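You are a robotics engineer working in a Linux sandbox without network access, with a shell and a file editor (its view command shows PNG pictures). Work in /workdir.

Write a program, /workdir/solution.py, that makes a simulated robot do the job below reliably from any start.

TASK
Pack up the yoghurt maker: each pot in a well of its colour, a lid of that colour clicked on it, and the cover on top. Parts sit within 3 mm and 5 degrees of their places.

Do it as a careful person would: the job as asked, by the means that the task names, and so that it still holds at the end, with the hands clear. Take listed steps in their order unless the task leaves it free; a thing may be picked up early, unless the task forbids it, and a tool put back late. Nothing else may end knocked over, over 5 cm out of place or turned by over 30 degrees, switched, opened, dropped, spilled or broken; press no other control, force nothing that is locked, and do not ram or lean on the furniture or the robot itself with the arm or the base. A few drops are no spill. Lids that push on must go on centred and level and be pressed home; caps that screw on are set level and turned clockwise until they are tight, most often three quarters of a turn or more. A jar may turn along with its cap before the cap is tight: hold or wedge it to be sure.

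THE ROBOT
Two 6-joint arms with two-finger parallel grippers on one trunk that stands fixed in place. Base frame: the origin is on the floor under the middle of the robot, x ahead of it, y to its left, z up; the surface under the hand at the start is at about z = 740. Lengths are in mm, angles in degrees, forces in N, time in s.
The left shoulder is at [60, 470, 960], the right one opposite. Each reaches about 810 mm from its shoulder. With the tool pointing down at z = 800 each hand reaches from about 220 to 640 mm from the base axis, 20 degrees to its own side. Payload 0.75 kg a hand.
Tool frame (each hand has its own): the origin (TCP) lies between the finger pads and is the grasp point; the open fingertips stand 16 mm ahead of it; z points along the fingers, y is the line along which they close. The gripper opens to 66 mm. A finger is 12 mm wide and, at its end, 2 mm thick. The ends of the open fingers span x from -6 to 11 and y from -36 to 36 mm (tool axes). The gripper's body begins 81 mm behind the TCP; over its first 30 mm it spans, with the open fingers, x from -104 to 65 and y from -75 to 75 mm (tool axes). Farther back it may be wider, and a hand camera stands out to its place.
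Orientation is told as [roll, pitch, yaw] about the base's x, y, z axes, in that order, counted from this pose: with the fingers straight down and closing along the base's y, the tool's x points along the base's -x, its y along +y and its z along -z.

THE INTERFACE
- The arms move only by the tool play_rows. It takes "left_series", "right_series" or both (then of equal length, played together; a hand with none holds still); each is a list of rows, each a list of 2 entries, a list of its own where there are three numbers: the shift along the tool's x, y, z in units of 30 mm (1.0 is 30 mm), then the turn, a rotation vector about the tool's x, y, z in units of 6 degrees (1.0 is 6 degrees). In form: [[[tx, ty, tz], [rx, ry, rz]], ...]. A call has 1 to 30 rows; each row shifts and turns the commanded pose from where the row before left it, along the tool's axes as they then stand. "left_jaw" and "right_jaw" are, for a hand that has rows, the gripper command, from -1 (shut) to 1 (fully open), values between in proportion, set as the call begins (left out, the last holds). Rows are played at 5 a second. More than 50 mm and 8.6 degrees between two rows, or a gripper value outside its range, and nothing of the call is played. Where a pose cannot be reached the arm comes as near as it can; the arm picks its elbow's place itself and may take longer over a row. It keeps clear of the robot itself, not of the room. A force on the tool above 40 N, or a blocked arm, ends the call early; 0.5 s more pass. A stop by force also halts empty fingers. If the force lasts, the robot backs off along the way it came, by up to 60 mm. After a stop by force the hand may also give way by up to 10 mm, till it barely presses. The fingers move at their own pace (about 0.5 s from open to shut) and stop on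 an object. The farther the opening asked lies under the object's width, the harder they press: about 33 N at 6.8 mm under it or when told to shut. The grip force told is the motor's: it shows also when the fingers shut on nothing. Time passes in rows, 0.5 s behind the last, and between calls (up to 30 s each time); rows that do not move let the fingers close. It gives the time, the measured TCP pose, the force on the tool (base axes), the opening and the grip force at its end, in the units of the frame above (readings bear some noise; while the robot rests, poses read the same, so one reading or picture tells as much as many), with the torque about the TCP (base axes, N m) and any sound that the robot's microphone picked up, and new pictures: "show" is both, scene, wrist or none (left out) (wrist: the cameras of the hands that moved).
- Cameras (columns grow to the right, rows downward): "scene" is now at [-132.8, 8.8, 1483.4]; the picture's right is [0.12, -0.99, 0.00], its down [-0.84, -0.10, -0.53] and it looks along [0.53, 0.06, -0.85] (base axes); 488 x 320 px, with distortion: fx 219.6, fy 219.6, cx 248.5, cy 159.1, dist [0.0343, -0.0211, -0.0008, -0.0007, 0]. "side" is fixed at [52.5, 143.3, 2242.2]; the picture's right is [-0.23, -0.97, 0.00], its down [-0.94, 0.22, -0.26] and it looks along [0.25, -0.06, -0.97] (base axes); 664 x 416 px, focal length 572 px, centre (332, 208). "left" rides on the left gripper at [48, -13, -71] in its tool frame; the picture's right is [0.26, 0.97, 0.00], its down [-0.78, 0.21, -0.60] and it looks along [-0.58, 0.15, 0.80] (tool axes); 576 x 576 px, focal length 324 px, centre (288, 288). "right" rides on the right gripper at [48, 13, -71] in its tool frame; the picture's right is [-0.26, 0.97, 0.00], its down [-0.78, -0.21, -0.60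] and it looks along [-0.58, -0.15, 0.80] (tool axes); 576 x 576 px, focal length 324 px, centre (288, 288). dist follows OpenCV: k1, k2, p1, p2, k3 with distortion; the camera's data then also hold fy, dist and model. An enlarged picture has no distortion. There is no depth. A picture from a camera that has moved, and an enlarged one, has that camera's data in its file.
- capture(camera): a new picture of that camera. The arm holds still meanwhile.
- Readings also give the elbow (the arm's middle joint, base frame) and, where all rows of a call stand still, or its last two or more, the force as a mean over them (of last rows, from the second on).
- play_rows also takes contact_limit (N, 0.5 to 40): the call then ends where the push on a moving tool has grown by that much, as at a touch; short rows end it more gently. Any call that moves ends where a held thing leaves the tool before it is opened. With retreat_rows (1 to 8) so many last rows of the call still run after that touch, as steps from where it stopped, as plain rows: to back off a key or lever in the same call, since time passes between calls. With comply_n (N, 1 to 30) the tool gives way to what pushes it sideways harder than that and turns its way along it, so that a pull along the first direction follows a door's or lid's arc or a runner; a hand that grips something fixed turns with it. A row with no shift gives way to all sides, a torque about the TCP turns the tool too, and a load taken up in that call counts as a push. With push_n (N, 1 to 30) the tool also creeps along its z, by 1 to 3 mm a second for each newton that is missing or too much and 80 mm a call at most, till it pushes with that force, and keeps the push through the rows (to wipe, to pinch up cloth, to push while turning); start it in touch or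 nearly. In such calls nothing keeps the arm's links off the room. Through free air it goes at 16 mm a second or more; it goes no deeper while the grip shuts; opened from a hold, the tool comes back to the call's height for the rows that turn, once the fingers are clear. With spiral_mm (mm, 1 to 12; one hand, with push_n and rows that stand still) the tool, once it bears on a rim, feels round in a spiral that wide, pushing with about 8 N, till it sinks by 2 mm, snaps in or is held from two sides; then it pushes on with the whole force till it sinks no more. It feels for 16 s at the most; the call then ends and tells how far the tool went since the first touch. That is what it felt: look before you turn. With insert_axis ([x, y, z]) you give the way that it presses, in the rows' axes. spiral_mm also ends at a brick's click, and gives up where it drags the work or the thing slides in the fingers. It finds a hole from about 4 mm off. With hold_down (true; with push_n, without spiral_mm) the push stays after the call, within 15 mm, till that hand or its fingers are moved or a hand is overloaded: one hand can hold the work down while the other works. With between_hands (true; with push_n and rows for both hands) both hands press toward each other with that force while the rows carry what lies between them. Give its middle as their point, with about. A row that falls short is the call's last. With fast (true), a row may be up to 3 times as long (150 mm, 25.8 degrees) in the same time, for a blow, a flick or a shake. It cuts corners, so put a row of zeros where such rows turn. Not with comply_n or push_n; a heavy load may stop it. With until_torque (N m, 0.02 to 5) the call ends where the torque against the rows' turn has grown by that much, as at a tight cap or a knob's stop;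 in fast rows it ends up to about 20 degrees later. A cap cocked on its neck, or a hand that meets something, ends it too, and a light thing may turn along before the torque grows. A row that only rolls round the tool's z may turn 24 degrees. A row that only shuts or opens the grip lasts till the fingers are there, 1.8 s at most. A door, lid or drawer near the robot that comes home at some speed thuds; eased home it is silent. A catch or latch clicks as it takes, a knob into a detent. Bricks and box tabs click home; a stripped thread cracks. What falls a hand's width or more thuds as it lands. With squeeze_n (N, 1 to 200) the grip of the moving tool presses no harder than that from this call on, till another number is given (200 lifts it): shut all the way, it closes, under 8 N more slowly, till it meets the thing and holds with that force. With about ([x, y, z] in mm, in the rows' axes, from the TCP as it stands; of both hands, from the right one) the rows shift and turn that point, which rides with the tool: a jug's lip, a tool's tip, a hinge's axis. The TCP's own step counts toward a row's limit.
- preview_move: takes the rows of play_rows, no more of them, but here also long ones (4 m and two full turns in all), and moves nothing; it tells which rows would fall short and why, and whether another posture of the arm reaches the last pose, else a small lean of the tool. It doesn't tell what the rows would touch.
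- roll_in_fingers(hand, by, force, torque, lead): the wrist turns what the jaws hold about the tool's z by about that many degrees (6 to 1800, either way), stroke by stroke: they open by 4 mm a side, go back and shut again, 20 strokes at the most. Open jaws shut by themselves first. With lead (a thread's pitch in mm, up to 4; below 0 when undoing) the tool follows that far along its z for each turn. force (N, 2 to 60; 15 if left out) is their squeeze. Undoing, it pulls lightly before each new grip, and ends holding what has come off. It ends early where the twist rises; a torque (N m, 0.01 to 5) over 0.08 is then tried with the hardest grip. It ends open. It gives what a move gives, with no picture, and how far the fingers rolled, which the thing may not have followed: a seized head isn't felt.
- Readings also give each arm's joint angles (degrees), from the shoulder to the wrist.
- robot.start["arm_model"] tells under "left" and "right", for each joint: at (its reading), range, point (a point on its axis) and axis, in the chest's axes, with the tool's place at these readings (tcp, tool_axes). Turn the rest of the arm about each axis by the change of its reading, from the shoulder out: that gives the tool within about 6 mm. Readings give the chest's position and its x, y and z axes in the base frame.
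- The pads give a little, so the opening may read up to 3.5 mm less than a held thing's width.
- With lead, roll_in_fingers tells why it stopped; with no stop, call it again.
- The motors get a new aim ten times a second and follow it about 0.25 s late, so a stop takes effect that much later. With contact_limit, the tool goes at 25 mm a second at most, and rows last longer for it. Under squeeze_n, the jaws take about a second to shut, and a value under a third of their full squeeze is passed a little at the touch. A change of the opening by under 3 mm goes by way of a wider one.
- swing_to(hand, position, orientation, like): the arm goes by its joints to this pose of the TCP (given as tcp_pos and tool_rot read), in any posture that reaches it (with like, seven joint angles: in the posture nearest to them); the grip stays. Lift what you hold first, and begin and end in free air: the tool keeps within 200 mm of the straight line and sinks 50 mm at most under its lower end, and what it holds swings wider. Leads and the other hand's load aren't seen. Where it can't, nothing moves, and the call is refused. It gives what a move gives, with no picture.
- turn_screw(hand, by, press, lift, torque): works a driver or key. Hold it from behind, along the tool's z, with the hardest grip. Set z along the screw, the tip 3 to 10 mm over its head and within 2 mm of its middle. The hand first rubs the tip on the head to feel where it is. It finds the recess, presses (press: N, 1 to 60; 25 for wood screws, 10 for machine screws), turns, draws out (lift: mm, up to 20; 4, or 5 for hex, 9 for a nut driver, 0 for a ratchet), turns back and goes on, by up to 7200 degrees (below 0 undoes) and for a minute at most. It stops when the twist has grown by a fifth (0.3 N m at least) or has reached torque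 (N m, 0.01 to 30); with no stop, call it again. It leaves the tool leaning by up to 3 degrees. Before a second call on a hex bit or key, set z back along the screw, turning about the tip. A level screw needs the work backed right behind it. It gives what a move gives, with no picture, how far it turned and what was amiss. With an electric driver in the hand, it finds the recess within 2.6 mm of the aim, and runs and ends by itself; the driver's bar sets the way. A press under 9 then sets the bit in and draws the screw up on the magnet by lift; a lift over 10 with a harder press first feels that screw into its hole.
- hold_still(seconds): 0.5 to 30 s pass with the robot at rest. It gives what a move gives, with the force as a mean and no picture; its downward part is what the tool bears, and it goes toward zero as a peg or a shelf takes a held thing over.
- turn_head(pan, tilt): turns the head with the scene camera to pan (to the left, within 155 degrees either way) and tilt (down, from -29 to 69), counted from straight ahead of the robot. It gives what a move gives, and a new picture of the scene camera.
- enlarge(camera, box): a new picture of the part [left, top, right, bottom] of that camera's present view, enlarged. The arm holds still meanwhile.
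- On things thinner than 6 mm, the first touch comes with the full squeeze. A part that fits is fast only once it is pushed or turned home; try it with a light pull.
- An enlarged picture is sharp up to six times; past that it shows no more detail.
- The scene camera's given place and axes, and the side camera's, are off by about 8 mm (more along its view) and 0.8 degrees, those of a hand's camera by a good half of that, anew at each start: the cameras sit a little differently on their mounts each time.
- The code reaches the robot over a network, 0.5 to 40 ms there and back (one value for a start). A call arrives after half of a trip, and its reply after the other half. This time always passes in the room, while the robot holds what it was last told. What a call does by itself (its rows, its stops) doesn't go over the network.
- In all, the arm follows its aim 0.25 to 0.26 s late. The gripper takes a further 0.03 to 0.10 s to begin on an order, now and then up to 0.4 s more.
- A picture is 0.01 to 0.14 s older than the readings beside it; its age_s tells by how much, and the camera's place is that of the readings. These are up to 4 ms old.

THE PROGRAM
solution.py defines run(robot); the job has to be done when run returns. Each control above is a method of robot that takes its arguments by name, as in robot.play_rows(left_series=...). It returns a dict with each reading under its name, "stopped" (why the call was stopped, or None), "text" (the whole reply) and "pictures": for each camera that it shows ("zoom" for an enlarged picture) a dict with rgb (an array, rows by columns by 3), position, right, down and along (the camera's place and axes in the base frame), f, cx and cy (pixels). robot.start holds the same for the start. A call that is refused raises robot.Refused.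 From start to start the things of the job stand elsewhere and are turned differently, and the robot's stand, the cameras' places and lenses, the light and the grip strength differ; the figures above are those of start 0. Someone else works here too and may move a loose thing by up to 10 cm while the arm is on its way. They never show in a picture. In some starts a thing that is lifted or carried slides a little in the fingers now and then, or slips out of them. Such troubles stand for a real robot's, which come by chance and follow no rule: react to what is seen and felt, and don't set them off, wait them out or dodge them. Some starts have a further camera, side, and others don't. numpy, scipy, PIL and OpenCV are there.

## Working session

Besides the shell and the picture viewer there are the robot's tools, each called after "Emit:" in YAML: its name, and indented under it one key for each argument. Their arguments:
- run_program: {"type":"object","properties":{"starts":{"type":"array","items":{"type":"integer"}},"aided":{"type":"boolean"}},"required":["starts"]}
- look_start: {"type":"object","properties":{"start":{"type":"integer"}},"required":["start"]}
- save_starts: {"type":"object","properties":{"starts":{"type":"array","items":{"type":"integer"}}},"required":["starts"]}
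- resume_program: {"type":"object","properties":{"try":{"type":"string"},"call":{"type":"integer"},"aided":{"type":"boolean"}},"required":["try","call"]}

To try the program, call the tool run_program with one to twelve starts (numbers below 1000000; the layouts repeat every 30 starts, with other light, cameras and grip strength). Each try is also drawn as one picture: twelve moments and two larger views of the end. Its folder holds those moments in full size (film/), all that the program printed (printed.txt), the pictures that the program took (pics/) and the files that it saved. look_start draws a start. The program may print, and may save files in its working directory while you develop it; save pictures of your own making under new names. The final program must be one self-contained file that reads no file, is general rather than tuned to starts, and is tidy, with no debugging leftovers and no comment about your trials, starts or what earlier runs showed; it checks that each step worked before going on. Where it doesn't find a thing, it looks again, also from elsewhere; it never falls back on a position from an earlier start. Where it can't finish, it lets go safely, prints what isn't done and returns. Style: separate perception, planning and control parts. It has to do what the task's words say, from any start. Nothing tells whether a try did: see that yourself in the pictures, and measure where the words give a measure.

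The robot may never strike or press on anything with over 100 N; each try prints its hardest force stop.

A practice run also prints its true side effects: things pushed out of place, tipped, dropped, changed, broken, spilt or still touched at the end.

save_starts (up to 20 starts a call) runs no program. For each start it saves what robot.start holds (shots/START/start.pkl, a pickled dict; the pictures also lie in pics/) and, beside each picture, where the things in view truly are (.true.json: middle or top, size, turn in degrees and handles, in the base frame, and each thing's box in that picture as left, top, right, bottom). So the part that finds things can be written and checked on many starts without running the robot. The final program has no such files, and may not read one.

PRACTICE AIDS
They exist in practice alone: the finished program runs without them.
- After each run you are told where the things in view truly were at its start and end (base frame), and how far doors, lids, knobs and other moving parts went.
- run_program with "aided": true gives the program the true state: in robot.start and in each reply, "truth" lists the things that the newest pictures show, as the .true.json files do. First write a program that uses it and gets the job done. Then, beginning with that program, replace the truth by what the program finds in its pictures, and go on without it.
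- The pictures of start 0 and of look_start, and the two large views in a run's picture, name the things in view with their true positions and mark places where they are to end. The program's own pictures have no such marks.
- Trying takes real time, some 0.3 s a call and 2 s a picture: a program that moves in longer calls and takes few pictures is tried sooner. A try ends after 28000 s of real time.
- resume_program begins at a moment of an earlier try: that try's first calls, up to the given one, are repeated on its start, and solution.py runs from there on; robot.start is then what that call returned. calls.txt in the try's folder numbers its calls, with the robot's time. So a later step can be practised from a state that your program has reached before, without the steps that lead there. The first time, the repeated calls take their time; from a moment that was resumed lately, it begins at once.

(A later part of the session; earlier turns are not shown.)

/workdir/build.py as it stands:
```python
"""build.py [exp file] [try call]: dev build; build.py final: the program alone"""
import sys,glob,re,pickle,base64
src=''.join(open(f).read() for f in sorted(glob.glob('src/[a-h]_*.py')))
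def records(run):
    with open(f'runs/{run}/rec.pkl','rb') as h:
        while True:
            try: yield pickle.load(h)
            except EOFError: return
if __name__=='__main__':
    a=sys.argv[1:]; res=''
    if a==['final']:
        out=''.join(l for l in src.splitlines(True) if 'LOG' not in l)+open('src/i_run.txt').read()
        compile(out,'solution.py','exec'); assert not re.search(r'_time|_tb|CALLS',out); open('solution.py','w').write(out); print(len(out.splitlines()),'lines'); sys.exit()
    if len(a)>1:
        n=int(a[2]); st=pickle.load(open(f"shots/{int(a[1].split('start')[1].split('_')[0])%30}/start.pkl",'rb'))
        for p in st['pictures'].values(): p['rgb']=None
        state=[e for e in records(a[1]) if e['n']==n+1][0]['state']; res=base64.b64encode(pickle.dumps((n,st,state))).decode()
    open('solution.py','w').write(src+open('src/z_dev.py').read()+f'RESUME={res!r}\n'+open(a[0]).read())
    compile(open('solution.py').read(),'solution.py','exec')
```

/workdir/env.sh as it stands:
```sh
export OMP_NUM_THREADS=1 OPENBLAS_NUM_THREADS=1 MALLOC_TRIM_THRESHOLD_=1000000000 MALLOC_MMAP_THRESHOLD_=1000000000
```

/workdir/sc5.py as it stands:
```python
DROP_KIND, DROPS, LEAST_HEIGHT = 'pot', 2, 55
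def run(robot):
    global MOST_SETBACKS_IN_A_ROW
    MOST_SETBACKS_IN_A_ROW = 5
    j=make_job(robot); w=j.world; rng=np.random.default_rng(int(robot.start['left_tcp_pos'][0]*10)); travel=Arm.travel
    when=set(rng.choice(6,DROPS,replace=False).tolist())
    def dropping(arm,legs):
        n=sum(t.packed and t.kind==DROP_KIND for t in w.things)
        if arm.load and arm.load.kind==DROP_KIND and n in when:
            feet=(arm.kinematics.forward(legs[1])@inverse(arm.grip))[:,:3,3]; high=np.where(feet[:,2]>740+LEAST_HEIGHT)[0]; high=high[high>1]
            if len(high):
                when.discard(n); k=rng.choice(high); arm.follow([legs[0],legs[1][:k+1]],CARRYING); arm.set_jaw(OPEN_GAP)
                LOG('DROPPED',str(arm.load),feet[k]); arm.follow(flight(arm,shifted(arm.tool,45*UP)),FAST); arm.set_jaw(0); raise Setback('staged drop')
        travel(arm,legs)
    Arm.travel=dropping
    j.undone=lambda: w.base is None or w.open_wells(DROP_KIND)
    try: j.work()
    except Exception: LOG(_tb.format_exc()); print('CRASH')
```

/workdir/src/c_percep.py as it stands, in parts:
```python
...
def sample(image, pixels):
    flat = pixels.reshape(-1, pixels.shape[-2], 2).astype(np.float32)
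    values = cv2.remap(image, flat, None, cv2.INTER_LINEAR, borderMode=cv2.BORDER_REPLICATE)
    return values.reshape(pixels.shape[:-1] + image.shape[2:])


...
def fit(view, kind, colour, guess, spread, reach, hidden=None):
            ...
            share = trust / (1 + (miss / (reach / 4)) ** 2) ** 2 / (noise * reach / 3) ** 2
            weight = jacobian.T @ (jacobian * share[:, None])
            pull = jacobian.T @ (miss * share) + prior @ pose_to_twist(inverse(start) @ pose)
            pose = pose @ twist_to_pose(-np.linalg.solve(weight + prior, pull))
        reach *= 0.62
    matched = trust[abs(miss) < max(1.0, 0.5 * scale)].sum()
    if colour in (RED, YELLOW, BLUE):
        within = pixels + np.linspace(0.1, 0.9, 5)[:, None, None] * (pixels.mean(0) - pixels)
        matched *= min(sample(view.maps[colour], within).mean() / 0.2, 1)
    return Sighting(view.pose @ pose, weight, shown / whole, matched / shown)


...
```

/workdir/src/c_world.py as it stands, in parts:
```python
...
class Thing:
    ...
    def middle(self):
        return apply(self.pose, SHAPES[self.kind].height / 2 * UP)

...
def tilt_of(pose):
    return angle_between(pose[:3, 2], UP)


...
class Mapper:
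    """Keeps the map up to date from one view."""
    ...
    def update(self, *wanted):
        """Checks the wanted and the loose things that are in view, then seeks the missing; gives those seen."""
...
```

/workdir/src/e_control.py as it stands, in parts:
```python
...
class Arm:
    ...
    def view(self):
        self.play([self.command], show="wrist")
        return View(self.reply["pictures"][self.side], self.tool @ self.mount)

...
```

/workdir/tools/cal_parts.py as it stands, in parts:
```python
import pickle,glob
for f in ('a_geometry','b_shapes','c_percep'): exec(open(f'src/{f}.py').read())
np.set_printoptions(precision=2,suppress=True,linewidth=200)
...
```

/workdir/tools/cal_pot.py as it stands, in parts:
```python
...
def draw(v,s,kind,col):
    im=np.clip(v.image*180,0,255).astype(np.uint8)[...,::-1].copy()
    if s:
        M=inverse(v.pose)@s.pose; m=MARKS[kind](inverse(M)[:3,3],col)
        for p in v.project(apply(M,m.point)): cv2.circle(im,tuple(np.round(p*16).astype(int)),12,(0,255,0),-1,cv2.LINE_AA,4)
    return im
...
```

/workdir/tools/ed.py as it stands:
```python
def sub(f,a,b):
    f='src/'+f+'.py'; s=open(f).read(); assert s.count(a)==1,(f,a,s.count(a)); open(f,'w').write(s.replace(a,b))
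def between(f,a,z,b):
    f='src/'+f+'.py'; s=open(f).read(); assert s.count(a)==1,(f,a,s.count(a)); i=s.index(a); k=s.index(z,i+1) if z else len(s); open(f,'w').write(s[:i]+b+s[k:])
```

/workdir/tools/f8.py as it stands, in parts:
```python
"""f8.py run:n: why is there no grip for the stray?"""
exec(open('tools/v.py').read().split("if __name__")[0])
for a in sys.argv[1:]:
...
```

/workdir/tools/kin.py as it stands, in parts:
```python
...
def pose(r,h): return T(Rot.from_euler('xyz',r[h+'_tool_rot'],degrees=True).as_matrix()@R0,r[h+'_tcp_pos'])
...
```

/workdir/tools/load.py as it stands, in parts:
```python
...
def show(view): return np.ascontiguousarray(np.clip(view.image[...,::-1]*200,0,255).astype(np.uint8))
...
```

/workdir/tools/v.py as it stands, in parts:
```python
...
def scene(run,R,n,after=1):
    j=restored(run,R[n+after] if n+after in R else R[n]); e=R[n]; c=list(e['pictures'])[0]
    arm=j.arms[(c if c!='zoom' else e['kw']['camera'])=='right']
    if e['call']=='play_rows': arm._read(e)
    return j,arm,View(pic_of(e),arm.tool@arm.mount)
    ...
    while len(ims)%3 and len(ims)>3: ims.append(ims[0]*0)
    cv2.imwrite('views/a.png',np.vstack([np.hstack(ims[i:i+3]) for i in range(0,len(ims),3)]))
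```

```bash
cd /workdir && . ./env.sh && python - <<'EOF'
exec(open('tools/ed.py').read())
sub('c_percep','''        matched *= min(sample(view.maps[colour], within).mean() / 0.2, 1)''','''        upright = (view.pose @ pose)[2, 2] > 0.9
        matched *= min(sample(view.maps[colour], within).mean() / (0.2 if upright else 0.5), 1)''')
EOF
cat > tools/f9.py <<'EOF'
"""f9.py run:n ...: redo a look offline and tell what changed"""
exec(open('tools/v.py').read().split("if __name__")[0])
ims=[]; last=None
for a in sys.argv[1:]:
    run,n=a.split(':'); n=int(n)
    if run!=last: R={e['n']:e for e in records(run)}; last=run
    j,arm,v=scene(run,R,n,0); w=j.world; lost=[t for t in w.things if t.lost]; t0=time.time(); Mapper(w,v,.004,arm.solids).update(); im=show(v)
    print(a,'%.1fs'%(time.time()-t0),*[f'{t} LOST' if t.lost else f'{t} {t.middle.round()} {t.pose[:3,2]} tilt {tilt_of(t.pose):.0f}' for t in lost])
    for t in lost:
        if not t.lost: draw(im,v,t.kind,t.colour,t.pose)
    cv2.putText(im,a,(5,20),0,.7,(255,255,0),2); ims.append(im)
while len(ims)%3 and len(ims)>3: ims.append(ims[0]*0)
cv2.imwrite('views/a.png',np.vstack([np.hstack(ims[i:i+3]) for i in range(0,len(ims),3)]))
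EOF
python tools/f9.py 043_start8:81 043_start3:126 043_start3:304 043_start10:211
sed -i "s/^DROP_KIND, DROPS, LEAST_HEIGHT = .*/DROP_KIND, DROPS, LEAST_HEIGHT = 'lid', 3, 55/" sc5.py; python build.py sc5.py
```

```text
043_start8:81 2.0s red pot LOST
043_start3:126 5.1s red pot [528. 227. 800.] [ 0.8  -0.4   0.45] tilt 63
043_start3:304 0.1s red pot [517. 233. 798.] [-0.8   0.4  -0.45] tilt 117
043_start10:211 0.3s blue pot [387. 239. 772.] [-0.99  0.15 -0.02] tilt 91
```

Emit:
run_program:
  starts: [11,13,14,15,16,17]

```text
start 11: the program ran to its end; ended at 668 s after 379 calls; force stops 1, the hardest at 40 N; side effects: none; picture: runs/044_start11/film.png
truly, at the start (base frame, mm): yoghurt maker base middle [457.0, 228.0, 767.0], turned -89.0 degrees; yoghurt pot middle [398.0, -280.0, 774.0], turned 120.0 degrees; yoghurt pot middle [658.0, -93.0, 774.0], turned -103.0 degrees; yoghurt pot middle [620.0, 114.0, 774.0], turned -139.0 degrees; yoghurt pot middle [380.0, 49.0, 782.0], turned 96.0 degrees; yoghurt pot middle [302.0, 160.0, 774.0], turned -6.0 degrees; yoghurt pot middle [525.0, 49.0, 782.0], turned 177.0 degrees; clear cover middle [516.0, 606.0, 789.0], turned 91.0 degrees; pot lid middle [370.0, 806.0, 748.0], turned -25.0 degrees; pot lid middle [416.0, -31.0, 756.0], turned -161.0 degrees; pot lid middle [431.0, 404.0, 756.0], turned 87.0 degrees; pot lid middle [501.0, -39.0, 756.0], turned -19.0 degrees; pot lid middle [331.0, -161.0, 756.0], turned 176.0 degrees; pot lid middle [352.0, 418.0, 756.0], turned -88.0 degrees; parts board middle [449.0, -60.0, 744.0], turned -90.0 degrees; parts board middle [453.0, 514.0, 744.0], turned -88.0 degrees
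truly, at the end (base frame, mm): yoghurt maker base middle [457.0, 228.0, 767.0], turned -89.0 degrees; yoghurt pot middle [417.0, 297.0, 796.0], turned 116.0 degrees; yoghurt pot middle [417.0, 227.0, 796.0], turned -81.0 degrees; yoghurt pot middle [496.0, 298.0, 796.0], turned -157.0 degrees; yoghurt pot middle [419.0, 158.0, 796.0], turned 118.0 degrees; yoghurt pot middle [495.0, 229.0, 796.0], turned -8.0 degrees; yoghurt pot middle [496.0, 159.0, 796.0], turned 172.0 degrees; clear cover middle [516.0, 606.0, 789.0], turned 91.0 degrees; pot lid middle [507.0, 411.0, 756.0], turned -39.0 degrees; pot lid middle [496.0, 159.0, 830.0], turned -152.0 degrees; pot lid middle [431.0, 404.0, 756.0], turned 87.0 degrees; pot lid middle [501.0, -39.0, 756.0], turned -19.0 degrees; pot lid middle [331.0, -161.0, 756.0], turned 176.0 degrees; pot lid middle [465.0, 276.0, 814.0], turned -77.0 degrees; parts board middle [453.0, 514.0, 744.0], turned -88.0 degrees
Setback: staged drop.
Setback: the yellow lid is not where it was.
Setback: the fingers missed the yellow lid.
Setback: the left arm was stopped: stopped in row 9 (left hand): the force on the tool passed its limit at 40 N (the readings are from after the stop); the commanded pose is now the measured one.
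Setback: staged drop.
Setback: the yellow lid is not where it was.
Setback: the fingers missed the yellow lid.
Setback: the yellow lid is not where it was.
Setback: the yellow lid is not where it was.

start 13: the program ran to its end; ended at 688 s after 395 calls; force stops 0; side effects: none; picture: runs/044_start13/film.png
truly, at the start (base frame, mm): yoghurt maker base middle [471.0, 79.0, 767.0], turned -90.0 degrees; yoghurt pot middle [449.0, -302.0, 782.0], turned -90.0 degrees; yoghurt pot middle [319.0, -263.0, 782.0], turned 152.0 degrees; yoghurt pot middle [449.0, -118.0, 782.0], turned -90.0 degrees; yoghurt pot middle [608.0, -366.0, 778.0], turned -116.0 degrees; yoghurt pot middle [465.0, -215.0, 782.0], turned 7.0 degrees; yoghurt pot middle [636.0, -89.0, 774.0], turned -15.0 degrees; clear cover middle [497.0, 370.0, 790.0], turned -90.0 degrees; pot lid middle [331.0, 392.0, 756.0], turned -35.0 degrees; pot lid middle [351.0, -148.0, 756.0], turned -33.0 degrees; pot lid middle [329.0, 494.0, 756.0], turned 134.0 degrees; pot lid middle [418.0, -435.0, 748.0], turned 149.0 degrees; pot lid middle [648.0, -271.0, 748.0], turned -135.0 degrees; pot lid middle [353.0, 261.0, 756.0], turned 157.0 degrees; parts board middle [449.0, -210.0, 744.0], turned -90.0 degrees; parts board middle [449.0, 370.0, 744.0], turned -90.0 degrees
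truly, at the end (base frame, mm): yoghurt maker base middle [471.0, 79.0, 767.0], turned -90.0 degrees; yoghurt pot middle [431.0, 148.0, 796.0], turned -104.0 degrees; yoghurt pot middle [432.0, 79.0, 796.0], turned 28.0 degrees; yoghurt pot middle [424.0, 14.0, 809.0], turned -83.0 degrees; yoghurt pot middle [509.0, 149.0, 796.0], turned -119.0 degrees; yoghurt pot middle [510.0, 80.0, 796.0], turned -16.0 degrees; yoghurt pot middle [510.0, 10.0, 796.0], turned -1.0 degrees; clear cover middle [497.0, 370.0, 790.0], turned -90.0 degrees; pot lid middle [510.0, 80.0, 830.0], turned -110.0 degrees; pot lid middle [491.0, -72.0, 756.0], turned -14.0 degrees; pot lid middle [277.0, 14.0, 748.0], turned 132.0 degrees; pot lid middle [418.0, -435.0, 748.0], turned 149.0 degrees; pot lid middle [648.0, -271.0, 748.0], turned -135.0 degrees; pot lid middle [510.0, 10.0, 830.0], turned 86.0 degrees
Setback: the blue pot is not where it was.
Setback: the yellow pot does not sit in its place.
Setback: staged drop.
Setback: staged drop.
Setback: the fingers missed the blue lid.
Setback: the fingers missed the blue lid.
Setback: the blue lid is not where the hand took it.
Setback: the blue lid is not where it was.

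start 14: the program ran to its end; ended at 818 s after 435 calls; force stops 0; side effects: none; picture: runs/044_start14/film.png
truly, at the start (base frame, mm): yoghurt maker base middle [469.0, 80.0, 767.0], turned -90.0 degrees; yoghurt pot middle [534.0, -105.0, 782.0], turned 155.0 degrees; yoghurt pot middle [621.0, 71.0, 774.0], turned 161.0 degrees; yoghurt pot middle [579.0, -197.0, 782.0], turned -2.0 degrees; yoghurt pot middle [467.0, -220.0, 782.0], turned -160.0 degrees; yoghurt pot middle [621.0, -101.0, 774.0], turned 116.0 degrees; yoghurt pot middle [322.0, -5.0, 774.0], turned 77.0 degrees; clear cover middle [566.0, 437.0, 788.0], turned 82.0 degrees; pot lid middle [347.0, 374.0, 756.0], turned -93.0 degrees; pot lid middle [317.0, 93.0, 748.0], turned 36.0 degrees; pot lid middle [364.0, 504.0, 756.0], turned 178.0 degrees; pot lid middle [653.0, -469.0, 748.0], turned 74.0 degrees; pot lid middle [390.0, -352.0, 756.0], turned 20.0 degrees; pot lid middle [628.0, 152.0, 748.0], turned -96.0 degrees; parts board middle [449.0, -210.0, 744.0], turned -90.0 degrees
truly, at the end (base frame, mm): yoghurt maker base middle [469.0, 80.0, 767.0], turned -90.0 degrees; yoghurt pot middle [507.0, 80.0, 796.0], turned -173.0 degrees; yoghurt pot middle [430.0, 80.0, 796.0], turned 150.0 degrees; yoghurt pot middle [507.0, 150.0, 796.0], turned 16.0 degrees; yoghurt pot middle [430.0, 9.0, 796.0], turned -138.0 degrees; yoghurt pot middle [431.0, 151.0, 796.0], turned 133.0 degrees; yoghurt pot middle [508.0, 11.0, 796.0], turned 70.0 degrees; clear cover middle [566.0, 437.0, 788.0], turned 82.0 degrees; pot lid middle [507.0, 80.0, 830.0], turned -139.0 degrees; pot lid middle [508.0, 11.0, 830.0], turned 38.0 degrees; pot lid middle [507.0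, 150.0, 830.0], turned 93.0 degrees; pot lid middle [430.0, 9.0, 830.0], turned 126.0 degrees; pot lid middle [431.0, 151.0, 830.0], turned -168.0 degrees; pot lid middle [430.0, 80.0, 830.0], turned -48.0 degrees
Setback: staged drop.
Setback: staged drop.
Setback: staged drop.

start 15: the program ran to its end; ended at 609 s after 356 calls; force stops 0; side effects: none; picture: runs/044_start15/film.png
truly, at the start (base frame, mm): yoghurt maker base middle [581.0, 225.0, 767.0], turned -93.0 degrees; yoghurt pot middle [695.0, -98.0, 774.0], turned -148.0 degrees; yoghurt pot middle [525.0, 34.0, 782.0], turned -115.0 degrees; yoghurt pot middle [508.0, -158.0, 782.0], turned 27.0 degrees; yoghurt pot middle [594.0, -152.0, 782.0], turned -90.0 degrees; yoghurt pot middle [377.0, 155.0, 774.0], turned -153.0 degrees; yoghurt pot middle [420.0, -191.0, 782.0], turned -110.0 degrees; clear cover middle [607.0, 582.0, 789.0], turned -94.0 degrees; pot lid middle [379.0, 304.0, 748.0], turned -67.0 degrees; pot lid middle [441.0, 38.0, 756.0], turned -108.0 degrees; pot lid middle [385.0, 616.0, 756.0], turned 115.0 degrees; pot lid middle [428.0, -72.0, 756.0], turned -110.0 degrees; pot lid middle [679.0, -266.0, 748.0], turned 139.0 degrees; pot lid middle [401.0, 516.0, 756.0], turned -166.0 degrees; parts board middle [499.0, -60.0, 744.0], turned -90.0 degrees
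truly, at the end (base frame, mm): yoghurt maker base middle [581.0, 225.0, 767.0], turned -93.0 degrees; yoghurt pot middle [546.0, 297.0, 796.0], turned -127.0 degrees; yoghurt pot middle [615.0, 153.0, 796.0], turned -101.0 degrees; yoghurt pot middle [537.0, 158.0, 796.0], turned 60.0 degrees; yoghurt pot middle [624.0, 293.0, 796.0], turned -66.0 degrees; yoghurt pot middle [620.0, 222.0, 796.0], turned -142.0 degrees; yoghurt pot middle [542.0, 227.0, 796.0], turned -12.0 degrees; clear cover middle [607.0, 582.0, 789.0], turned -94.0 degrees; pot lid middle [583.0, 261.0, 813.0], turned 47.0 degrees; pot lid middle [590.0, 21.0, 756.0], turned 90.0 degrees; pot lid middle [385.0, 616.0, 756.0], turned 115.0 degrees; pot lid middle [428.0, -72.0, 756.0], turned -110.0 degrees; pot lid middle [679.0, -266.0, 748.0], turned 139.0 degrees; pot lid middle [615.0, 153.0, 830.0], turned 96.0 degrees
Setback: staged drop.
Setback: staged drop.
Setback: the left hand has come down on something.
Setback: the red lid is not where it was.
Setback: the fingers missed the red lid.
Setback: the fingers missed the red lid.

start 16: the program ran to its end; ended at 795 s after 479 calls; force stops 0; side effects: none; picture: runs/044_start16/film.png
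truly, at the start (base frame, mm): yoghurt maker base middle [495.0, 253.0, 767.0], turned -176.0 degrees; yoghurt pot middle [314.0, 169.0, 774.0], turned 138.0 degrees; yoghurt pot middle [614.0, -83.0, 779.0], turned -106.0 degrees; yoghurt pot middle [503.0, 78.0, 782.0], turned 121.0 degrees; yoghurt pot middle [625.0, 59.0, 774.0], turned -135.0 degrees; yoghurt pot middle [525.0, -209.0, 780.0], turned 154.0 degrees; yoghurt pot middle [514.0, -88.0, 782.0], turned 96.0 degrees; clear cover middle [526.0, 513.0, 790.0], turned 72.0 degrees; pot lid middle [338.0, 440.0, 756.0], turned 141.0 degrees; pot lid middle [307.0, 16.0, 756.0], turned 91.0 degrees; pot lid middle [299.0, 627.0, 756.0], turned 88.0 degrees; pot lid middle [404.0, 34.0, 756.0], turned 145.0 degrees; pot lid middle [371.0, -294.0, 748.0], turned -12.0 degrees; pot lid middle [310.0, 325.0, 748.0], turned -79.0 degrees; parts board middle [445.0, -56.0, 744.0], turned -89.0 degrees; parts board middle [434.0, 522.0, 744.0], turned -91.0 degrees
truly, at the end (base frame, mm): yoghurt maker base middle [495.0, 253.0, 767.0], turned -176.0 degrees; yoghurt pot middle [563.0, 297.0, 796.0], turned 139.0 degrees; yoghurt pot middle [428.0, 209.0, 796.0], turned -77.0 degrees; yoghurt pot middle [385.0, 116.0, 767.0], turned 115.0 degrees; yoghurt pot middle [422.0, 287.0, 796.0], turned -43.0 degrees; yoghurt pot middle [497.0, 214.0, 796.0], turned 101.0 degrees; yoghurt pot middle [493.0, 291.0, 796.0], turned -154.0 degrees; clear cover middle [526.0, 513.0, 790.0], turned 72.0 degrees; pot lid middle [563.0, 297.0, 830.0], turned -168.0 degrees; pot lid middle [493.0, 291.0, 830.0], turned 141.0 degrees; pot lid middle [567.0, 220.0, 794.0], turned 47.0 degrees; pot lid middle [422.0, 287.0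, 830.0], turned -59.0 degrees; pot lid middle [497.0, 214.0, 830.0], turned 5.0 degrees; pot lid middle [428.0, 209.0, 830.0], turned -144.0 degrees; parts board middle [434.0, 522.0, 744.0], turned -91.0 degrees
Setback: staged drop.
Setback: the blue lid is not where the hand took it.
Setback: staged drop.
Setback: staged drop.

start 17: the program ran to its end; ended at 1086 s after 496 calls; force stops 0; side effects: none; picture: runs/044_start17/film.png
truly, at the start (base frame, mm): yoghurt maker base middle [469.0, 80.0, 767.0], turned -90.0 degrees; yoghurt pot middle [521.0, -421.0, 774.0], turned -159.0 degrees; yoghurt pot middle [700.0, -361.0, 774.0], turned 82.0 degrees; yoghurt pot middle [303.0, 65.0, 774.0], turned -73.0 degrees; yoghurt pot middle [455.0, -209.0, 782.0], turned 26.0 degrees; yoghurt pot middle [572.0, -219.0, 782.0], turned 42.0 degrees; yoghurt pot middle [618.0, -69.0, 774.0], turned -103.0 degrees; clear cover middle [540.0, 440.0, 788.0], turned -71.0 degrees; pot lid middle [307.0, 371.0, 756.0], turned 22.0 degrees; pot lid middle [333.0, -152.0, 756.0], turned -178.0 degrees; pot lid middle [363.0, 460.0, 756.0], turned 160.0 degrees; pot lid middle [372.0, -464.0, 748.0], turned -9.0 degrees; pot lid middle [312.0, -273.0, 756.0], turned -156.0 degrees; pot lid middle [311.0, 253.0, 756.0], turned 150.0 degrees; parts board middle [449.0, -210.0, 744.0], turned -90.0 degrees; parts board middle [435.0, 366.0, 744.0], turned -91.0 degrees
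truly, at the end (base frame, mm): yoghurt maker base middle [469.0, 80.0, 767.0], turned -90.0 degrees; yoghurt pot middle [431.0, 150.0, 796.0], turned -84.0 degrees; yoghurt pot middle [509.0, 10.0, 796.0], turned 130.0 degrees; yoghurt pot middle [430.0, 10.0, 796.0], turned -65.0 degrees; yoghurt pot middle [508.0, 150.0, 796.0], turned 9.0 degrees; yoghurt pot middle [508.0, 79.0, 796.0], turned 97.0 degrees; yoghurt pot middle [431.0, 80.0, 796.0], turned -73.0 degrees; clear cover middle [540.0, 440.0, 788.0], turned -71.0 degrees; pot lid middle [508.0, 79.0, 830.0], turned 82.0 degrees; pot lid middle [431.0, 80.0, 830.0], turned 139.0 degrees; pot lid middle [378.0, 37.0, 802.0], turned 117.0 degrees; pot lid middle [430.0, 10.0, 830.0], turned 115.0 degrees; pot lid middle [431.0, 150.0, 830.0], turned -20.0 degrees; pot lid middle [509.0, 10.0, 830.0], turned -155.0 degrees
Setback: staged drop.
Setback: staged drop.
Setback: staged drop.
Setback: no lid is in sight and in reach.
Setback: no lid is in sight and in reach.
Setback: no lid is in sight and in reach.
Setback: no lid is in sight and in reach.
Setback: no lid is in sight and in reach.
```

```bash
cd /workdir && . ./env.sh && python build.py final; cat > D <<'EOF'
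#!/bin/bash
for r in /workdir/runs/$1_*; do echo == ${r##*/}; grep "DROPPED\|SETBACK\|END\|MOVE\|SHOVE\|look [1-9]" $r/log.txt | grep -v "staged drop" | awk '/DROPPED/{k=2;l=2} /MOVE/{if(k-->0)print; next} /look/{if(l-->0)print; next} {print}' | cut -c1-150; done
EOF
chmod +x D; ./D 044
```

```text
2272 lines
== 044_start11
224 DROPPED yellow lid [428.42 291.07 854.51]
231   look 2.2s 2 LOST yellow lid
233   look 1.6s 5 LOST yellow lid
241 MOVE left yellow lid 0 False 3.60 -0.00
243 SETBACK the yellow lid is not where it was
247 MOVE left yellow lid 0 False 3.28 7.00
255 SETBACK the fingers missed the yellow lid
295 SETBACK the left arm was stopped: stopped in row 9 (left hand): the force on the tool passed its limit at 40 N (the readings are from after the st
339 DROPPED red lid [485.99 298.3  855.61]
346 MOVE left yellow lid 4 False 4.20 7.00
348 SETBACK the yellow lid is not where it was
352 MOVE left yellow lid 4 False 4.50 7.00
362 SETBACK the fingers missed the yellow lid
368 SETBACK the yellow lid is not where it was
372   look 1.8s 4
376 SETBACK the yellow lid is not where it was
379 END [1, 2, 3, 4, 5]
== 044_start13
131 SETBACK the blue pot is not where it was
204 SETBACK the yellow pot does not sit in its place
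282 DROPPED yellow lid [487.83 -24.37 854.23]
290 MOVE left yellow lid 0 False 5.12 20.00
312 MOVE left red lid 1 False 2.81 7.00
342 DROPPED blue lid [398.24  28.12 854.27]
349 MOVE left blue lid 3 False 5.39 7.00
357 SETBACK the fingers missed the blue lid
360 MOVE left blue lid 3 False 6.00 20.00
368 SETBACK the fingers missed the blue lid
382 SETBACK the blue lid is not where the hand took it
392 SETBACK the blue lid is not where it was
395 END [2, 3, 4, 5]
== 044_start14
252 DROPPED red lid [495.1  169.41 854.98]
259 MOVE left red lid 1 False 3.63 7.00
279 MOVE left blue lid 3 False 3.35 7.00
288 DROPPED blue lid [394.07  23.98 855.11]
295 MOVE right blue lid 3 False 3.90 15.00
319 MOVE left blue lid None ([390.   357.25 776.5 ] 90.00) 17.16 150.00
380 DROPPED yellow lid [524.45 104.   860.74]
387 MOVE left yellow lid 4 False 4.43 20.00
410 MOVE right red lid 5 False 9.36 40.00
435 END []
== 044_start15
268 DROPPED yellow lid [586.77 113.36 853.91]
275 MOVE left yellow lid 0 False 4.35 20.00
298 MOVE left red lid 1 False 3.23 15.00
308 DROPPED red lid [570.91 236.19 856.41]
315   look 2.2s 2 red lid [-30.9  49.2  17.3] tilt 12
315 MOVE left red lid 1 False 5.01 15.00
322 SETBACK the left hand has come down on something
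325 MOVE left red lid 1 False 5.82 15.00
328 SETBACK the red lid is not where it was
340 SETBACK the fingers missed the red lid
352 SETBACK the fingers missed the red lid
356 END [1, 2, 3, 4, 5]
== 044_start16
228 DROPPED blue lid [558.44 215.98 855.05]
235 MOVE left blue lid 2 False 2.76 7.00
247 SETBACK the blue lid is not where the hand took it
264 MOVE left blue lid 2 False 1.78 7.00
311 DROPPED red lid [381.31 385.05 824.94]
318 MOVE left red lid 5 False 2.83 -0.00
323 MOVE left red lid 5 False 2.79 15.00
379 DROPPED red lid [481.86 121.45 810.2 ]
386 MOVE left red lid 1 False 3.87 -0.00
410 MOVE left yellow lid 4 False 1.78 -0.00
479 END []
== 044_start17
265 DROPPED yellow lid [484.53 -42.93 854.45]
273 MOVE left yellow lid 0 False 4.82 20.00
300 MOVE left red lid 1 False 3.33 7.00
342 DROPPED blue lid [375.29  33.4  854.2 ]
349 MOVE right blue lid 3 False 4.10 -20.00
374 MOVE right yellow lid None ([ 495.13 -205.13  776.5 ] 90.00) 11.89 -135.00
384 DROPPED yellow lid [ 504.62 -160.02  795.84]
391 MOVE right yellow lid None ([ 494.87 -194.87  776.5 ] 90.00) 11.90 140.00
413 MOVE right yellow lid 4 False 9.42 -40.00
477 SETBACK no lid is in sight and in reach
481 SETBACK no lid is in sight and in reach
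485 SETBACK no lid is in sight and in reach
489 SETBACK no lid is in sight and in reach
493 SETBACK no lid is in sight and in reach
496 END [2]
```

```bash
cd /workdir && ls && wc -l src/* && ls runs | tail -30
```

```text
B
D
L
S
build.py
env.sh
exp1.py
exp10.py
exp2.py
exp3.py
exp4.py
exp5.py
exp6.py
exp7.py
exp8.py
exp9.py
final_v1.py
full.py
pics
runs
sc1.py
sc2.py
sc3.py
sc4.py
sc5.py
shots
solution.py
src
src_v1
src_v2
src_v3
src_v4
src_v5
start0
tools
views
   166 src/a_geometry.py
   233 src/b_shapes.py
   288 src/c_percep.py
   579 src/c_world.py
   335 src/d_plan.py
   210 src/e_control.py
   163 src/f_watch.py
   215 src/g_handle.py
   100 src/h_job.py
     5 src/i_run.txt
    42 src/z_dev.py
  2336 total
041_start178
041_start179
041_start180
041_start181
041_start182
041_start183
041_start184
041_start185
041_start186
041_start187
041_start188
041_start189
042_start1
042_start12
042_start4
042_start7
043_start0
043_start10
043_start2
043_start3
043_start5
043_start6
043_start8
043_start9
044_start11
044_start13
044_start14
044_start15
044_start16
044_start17
```

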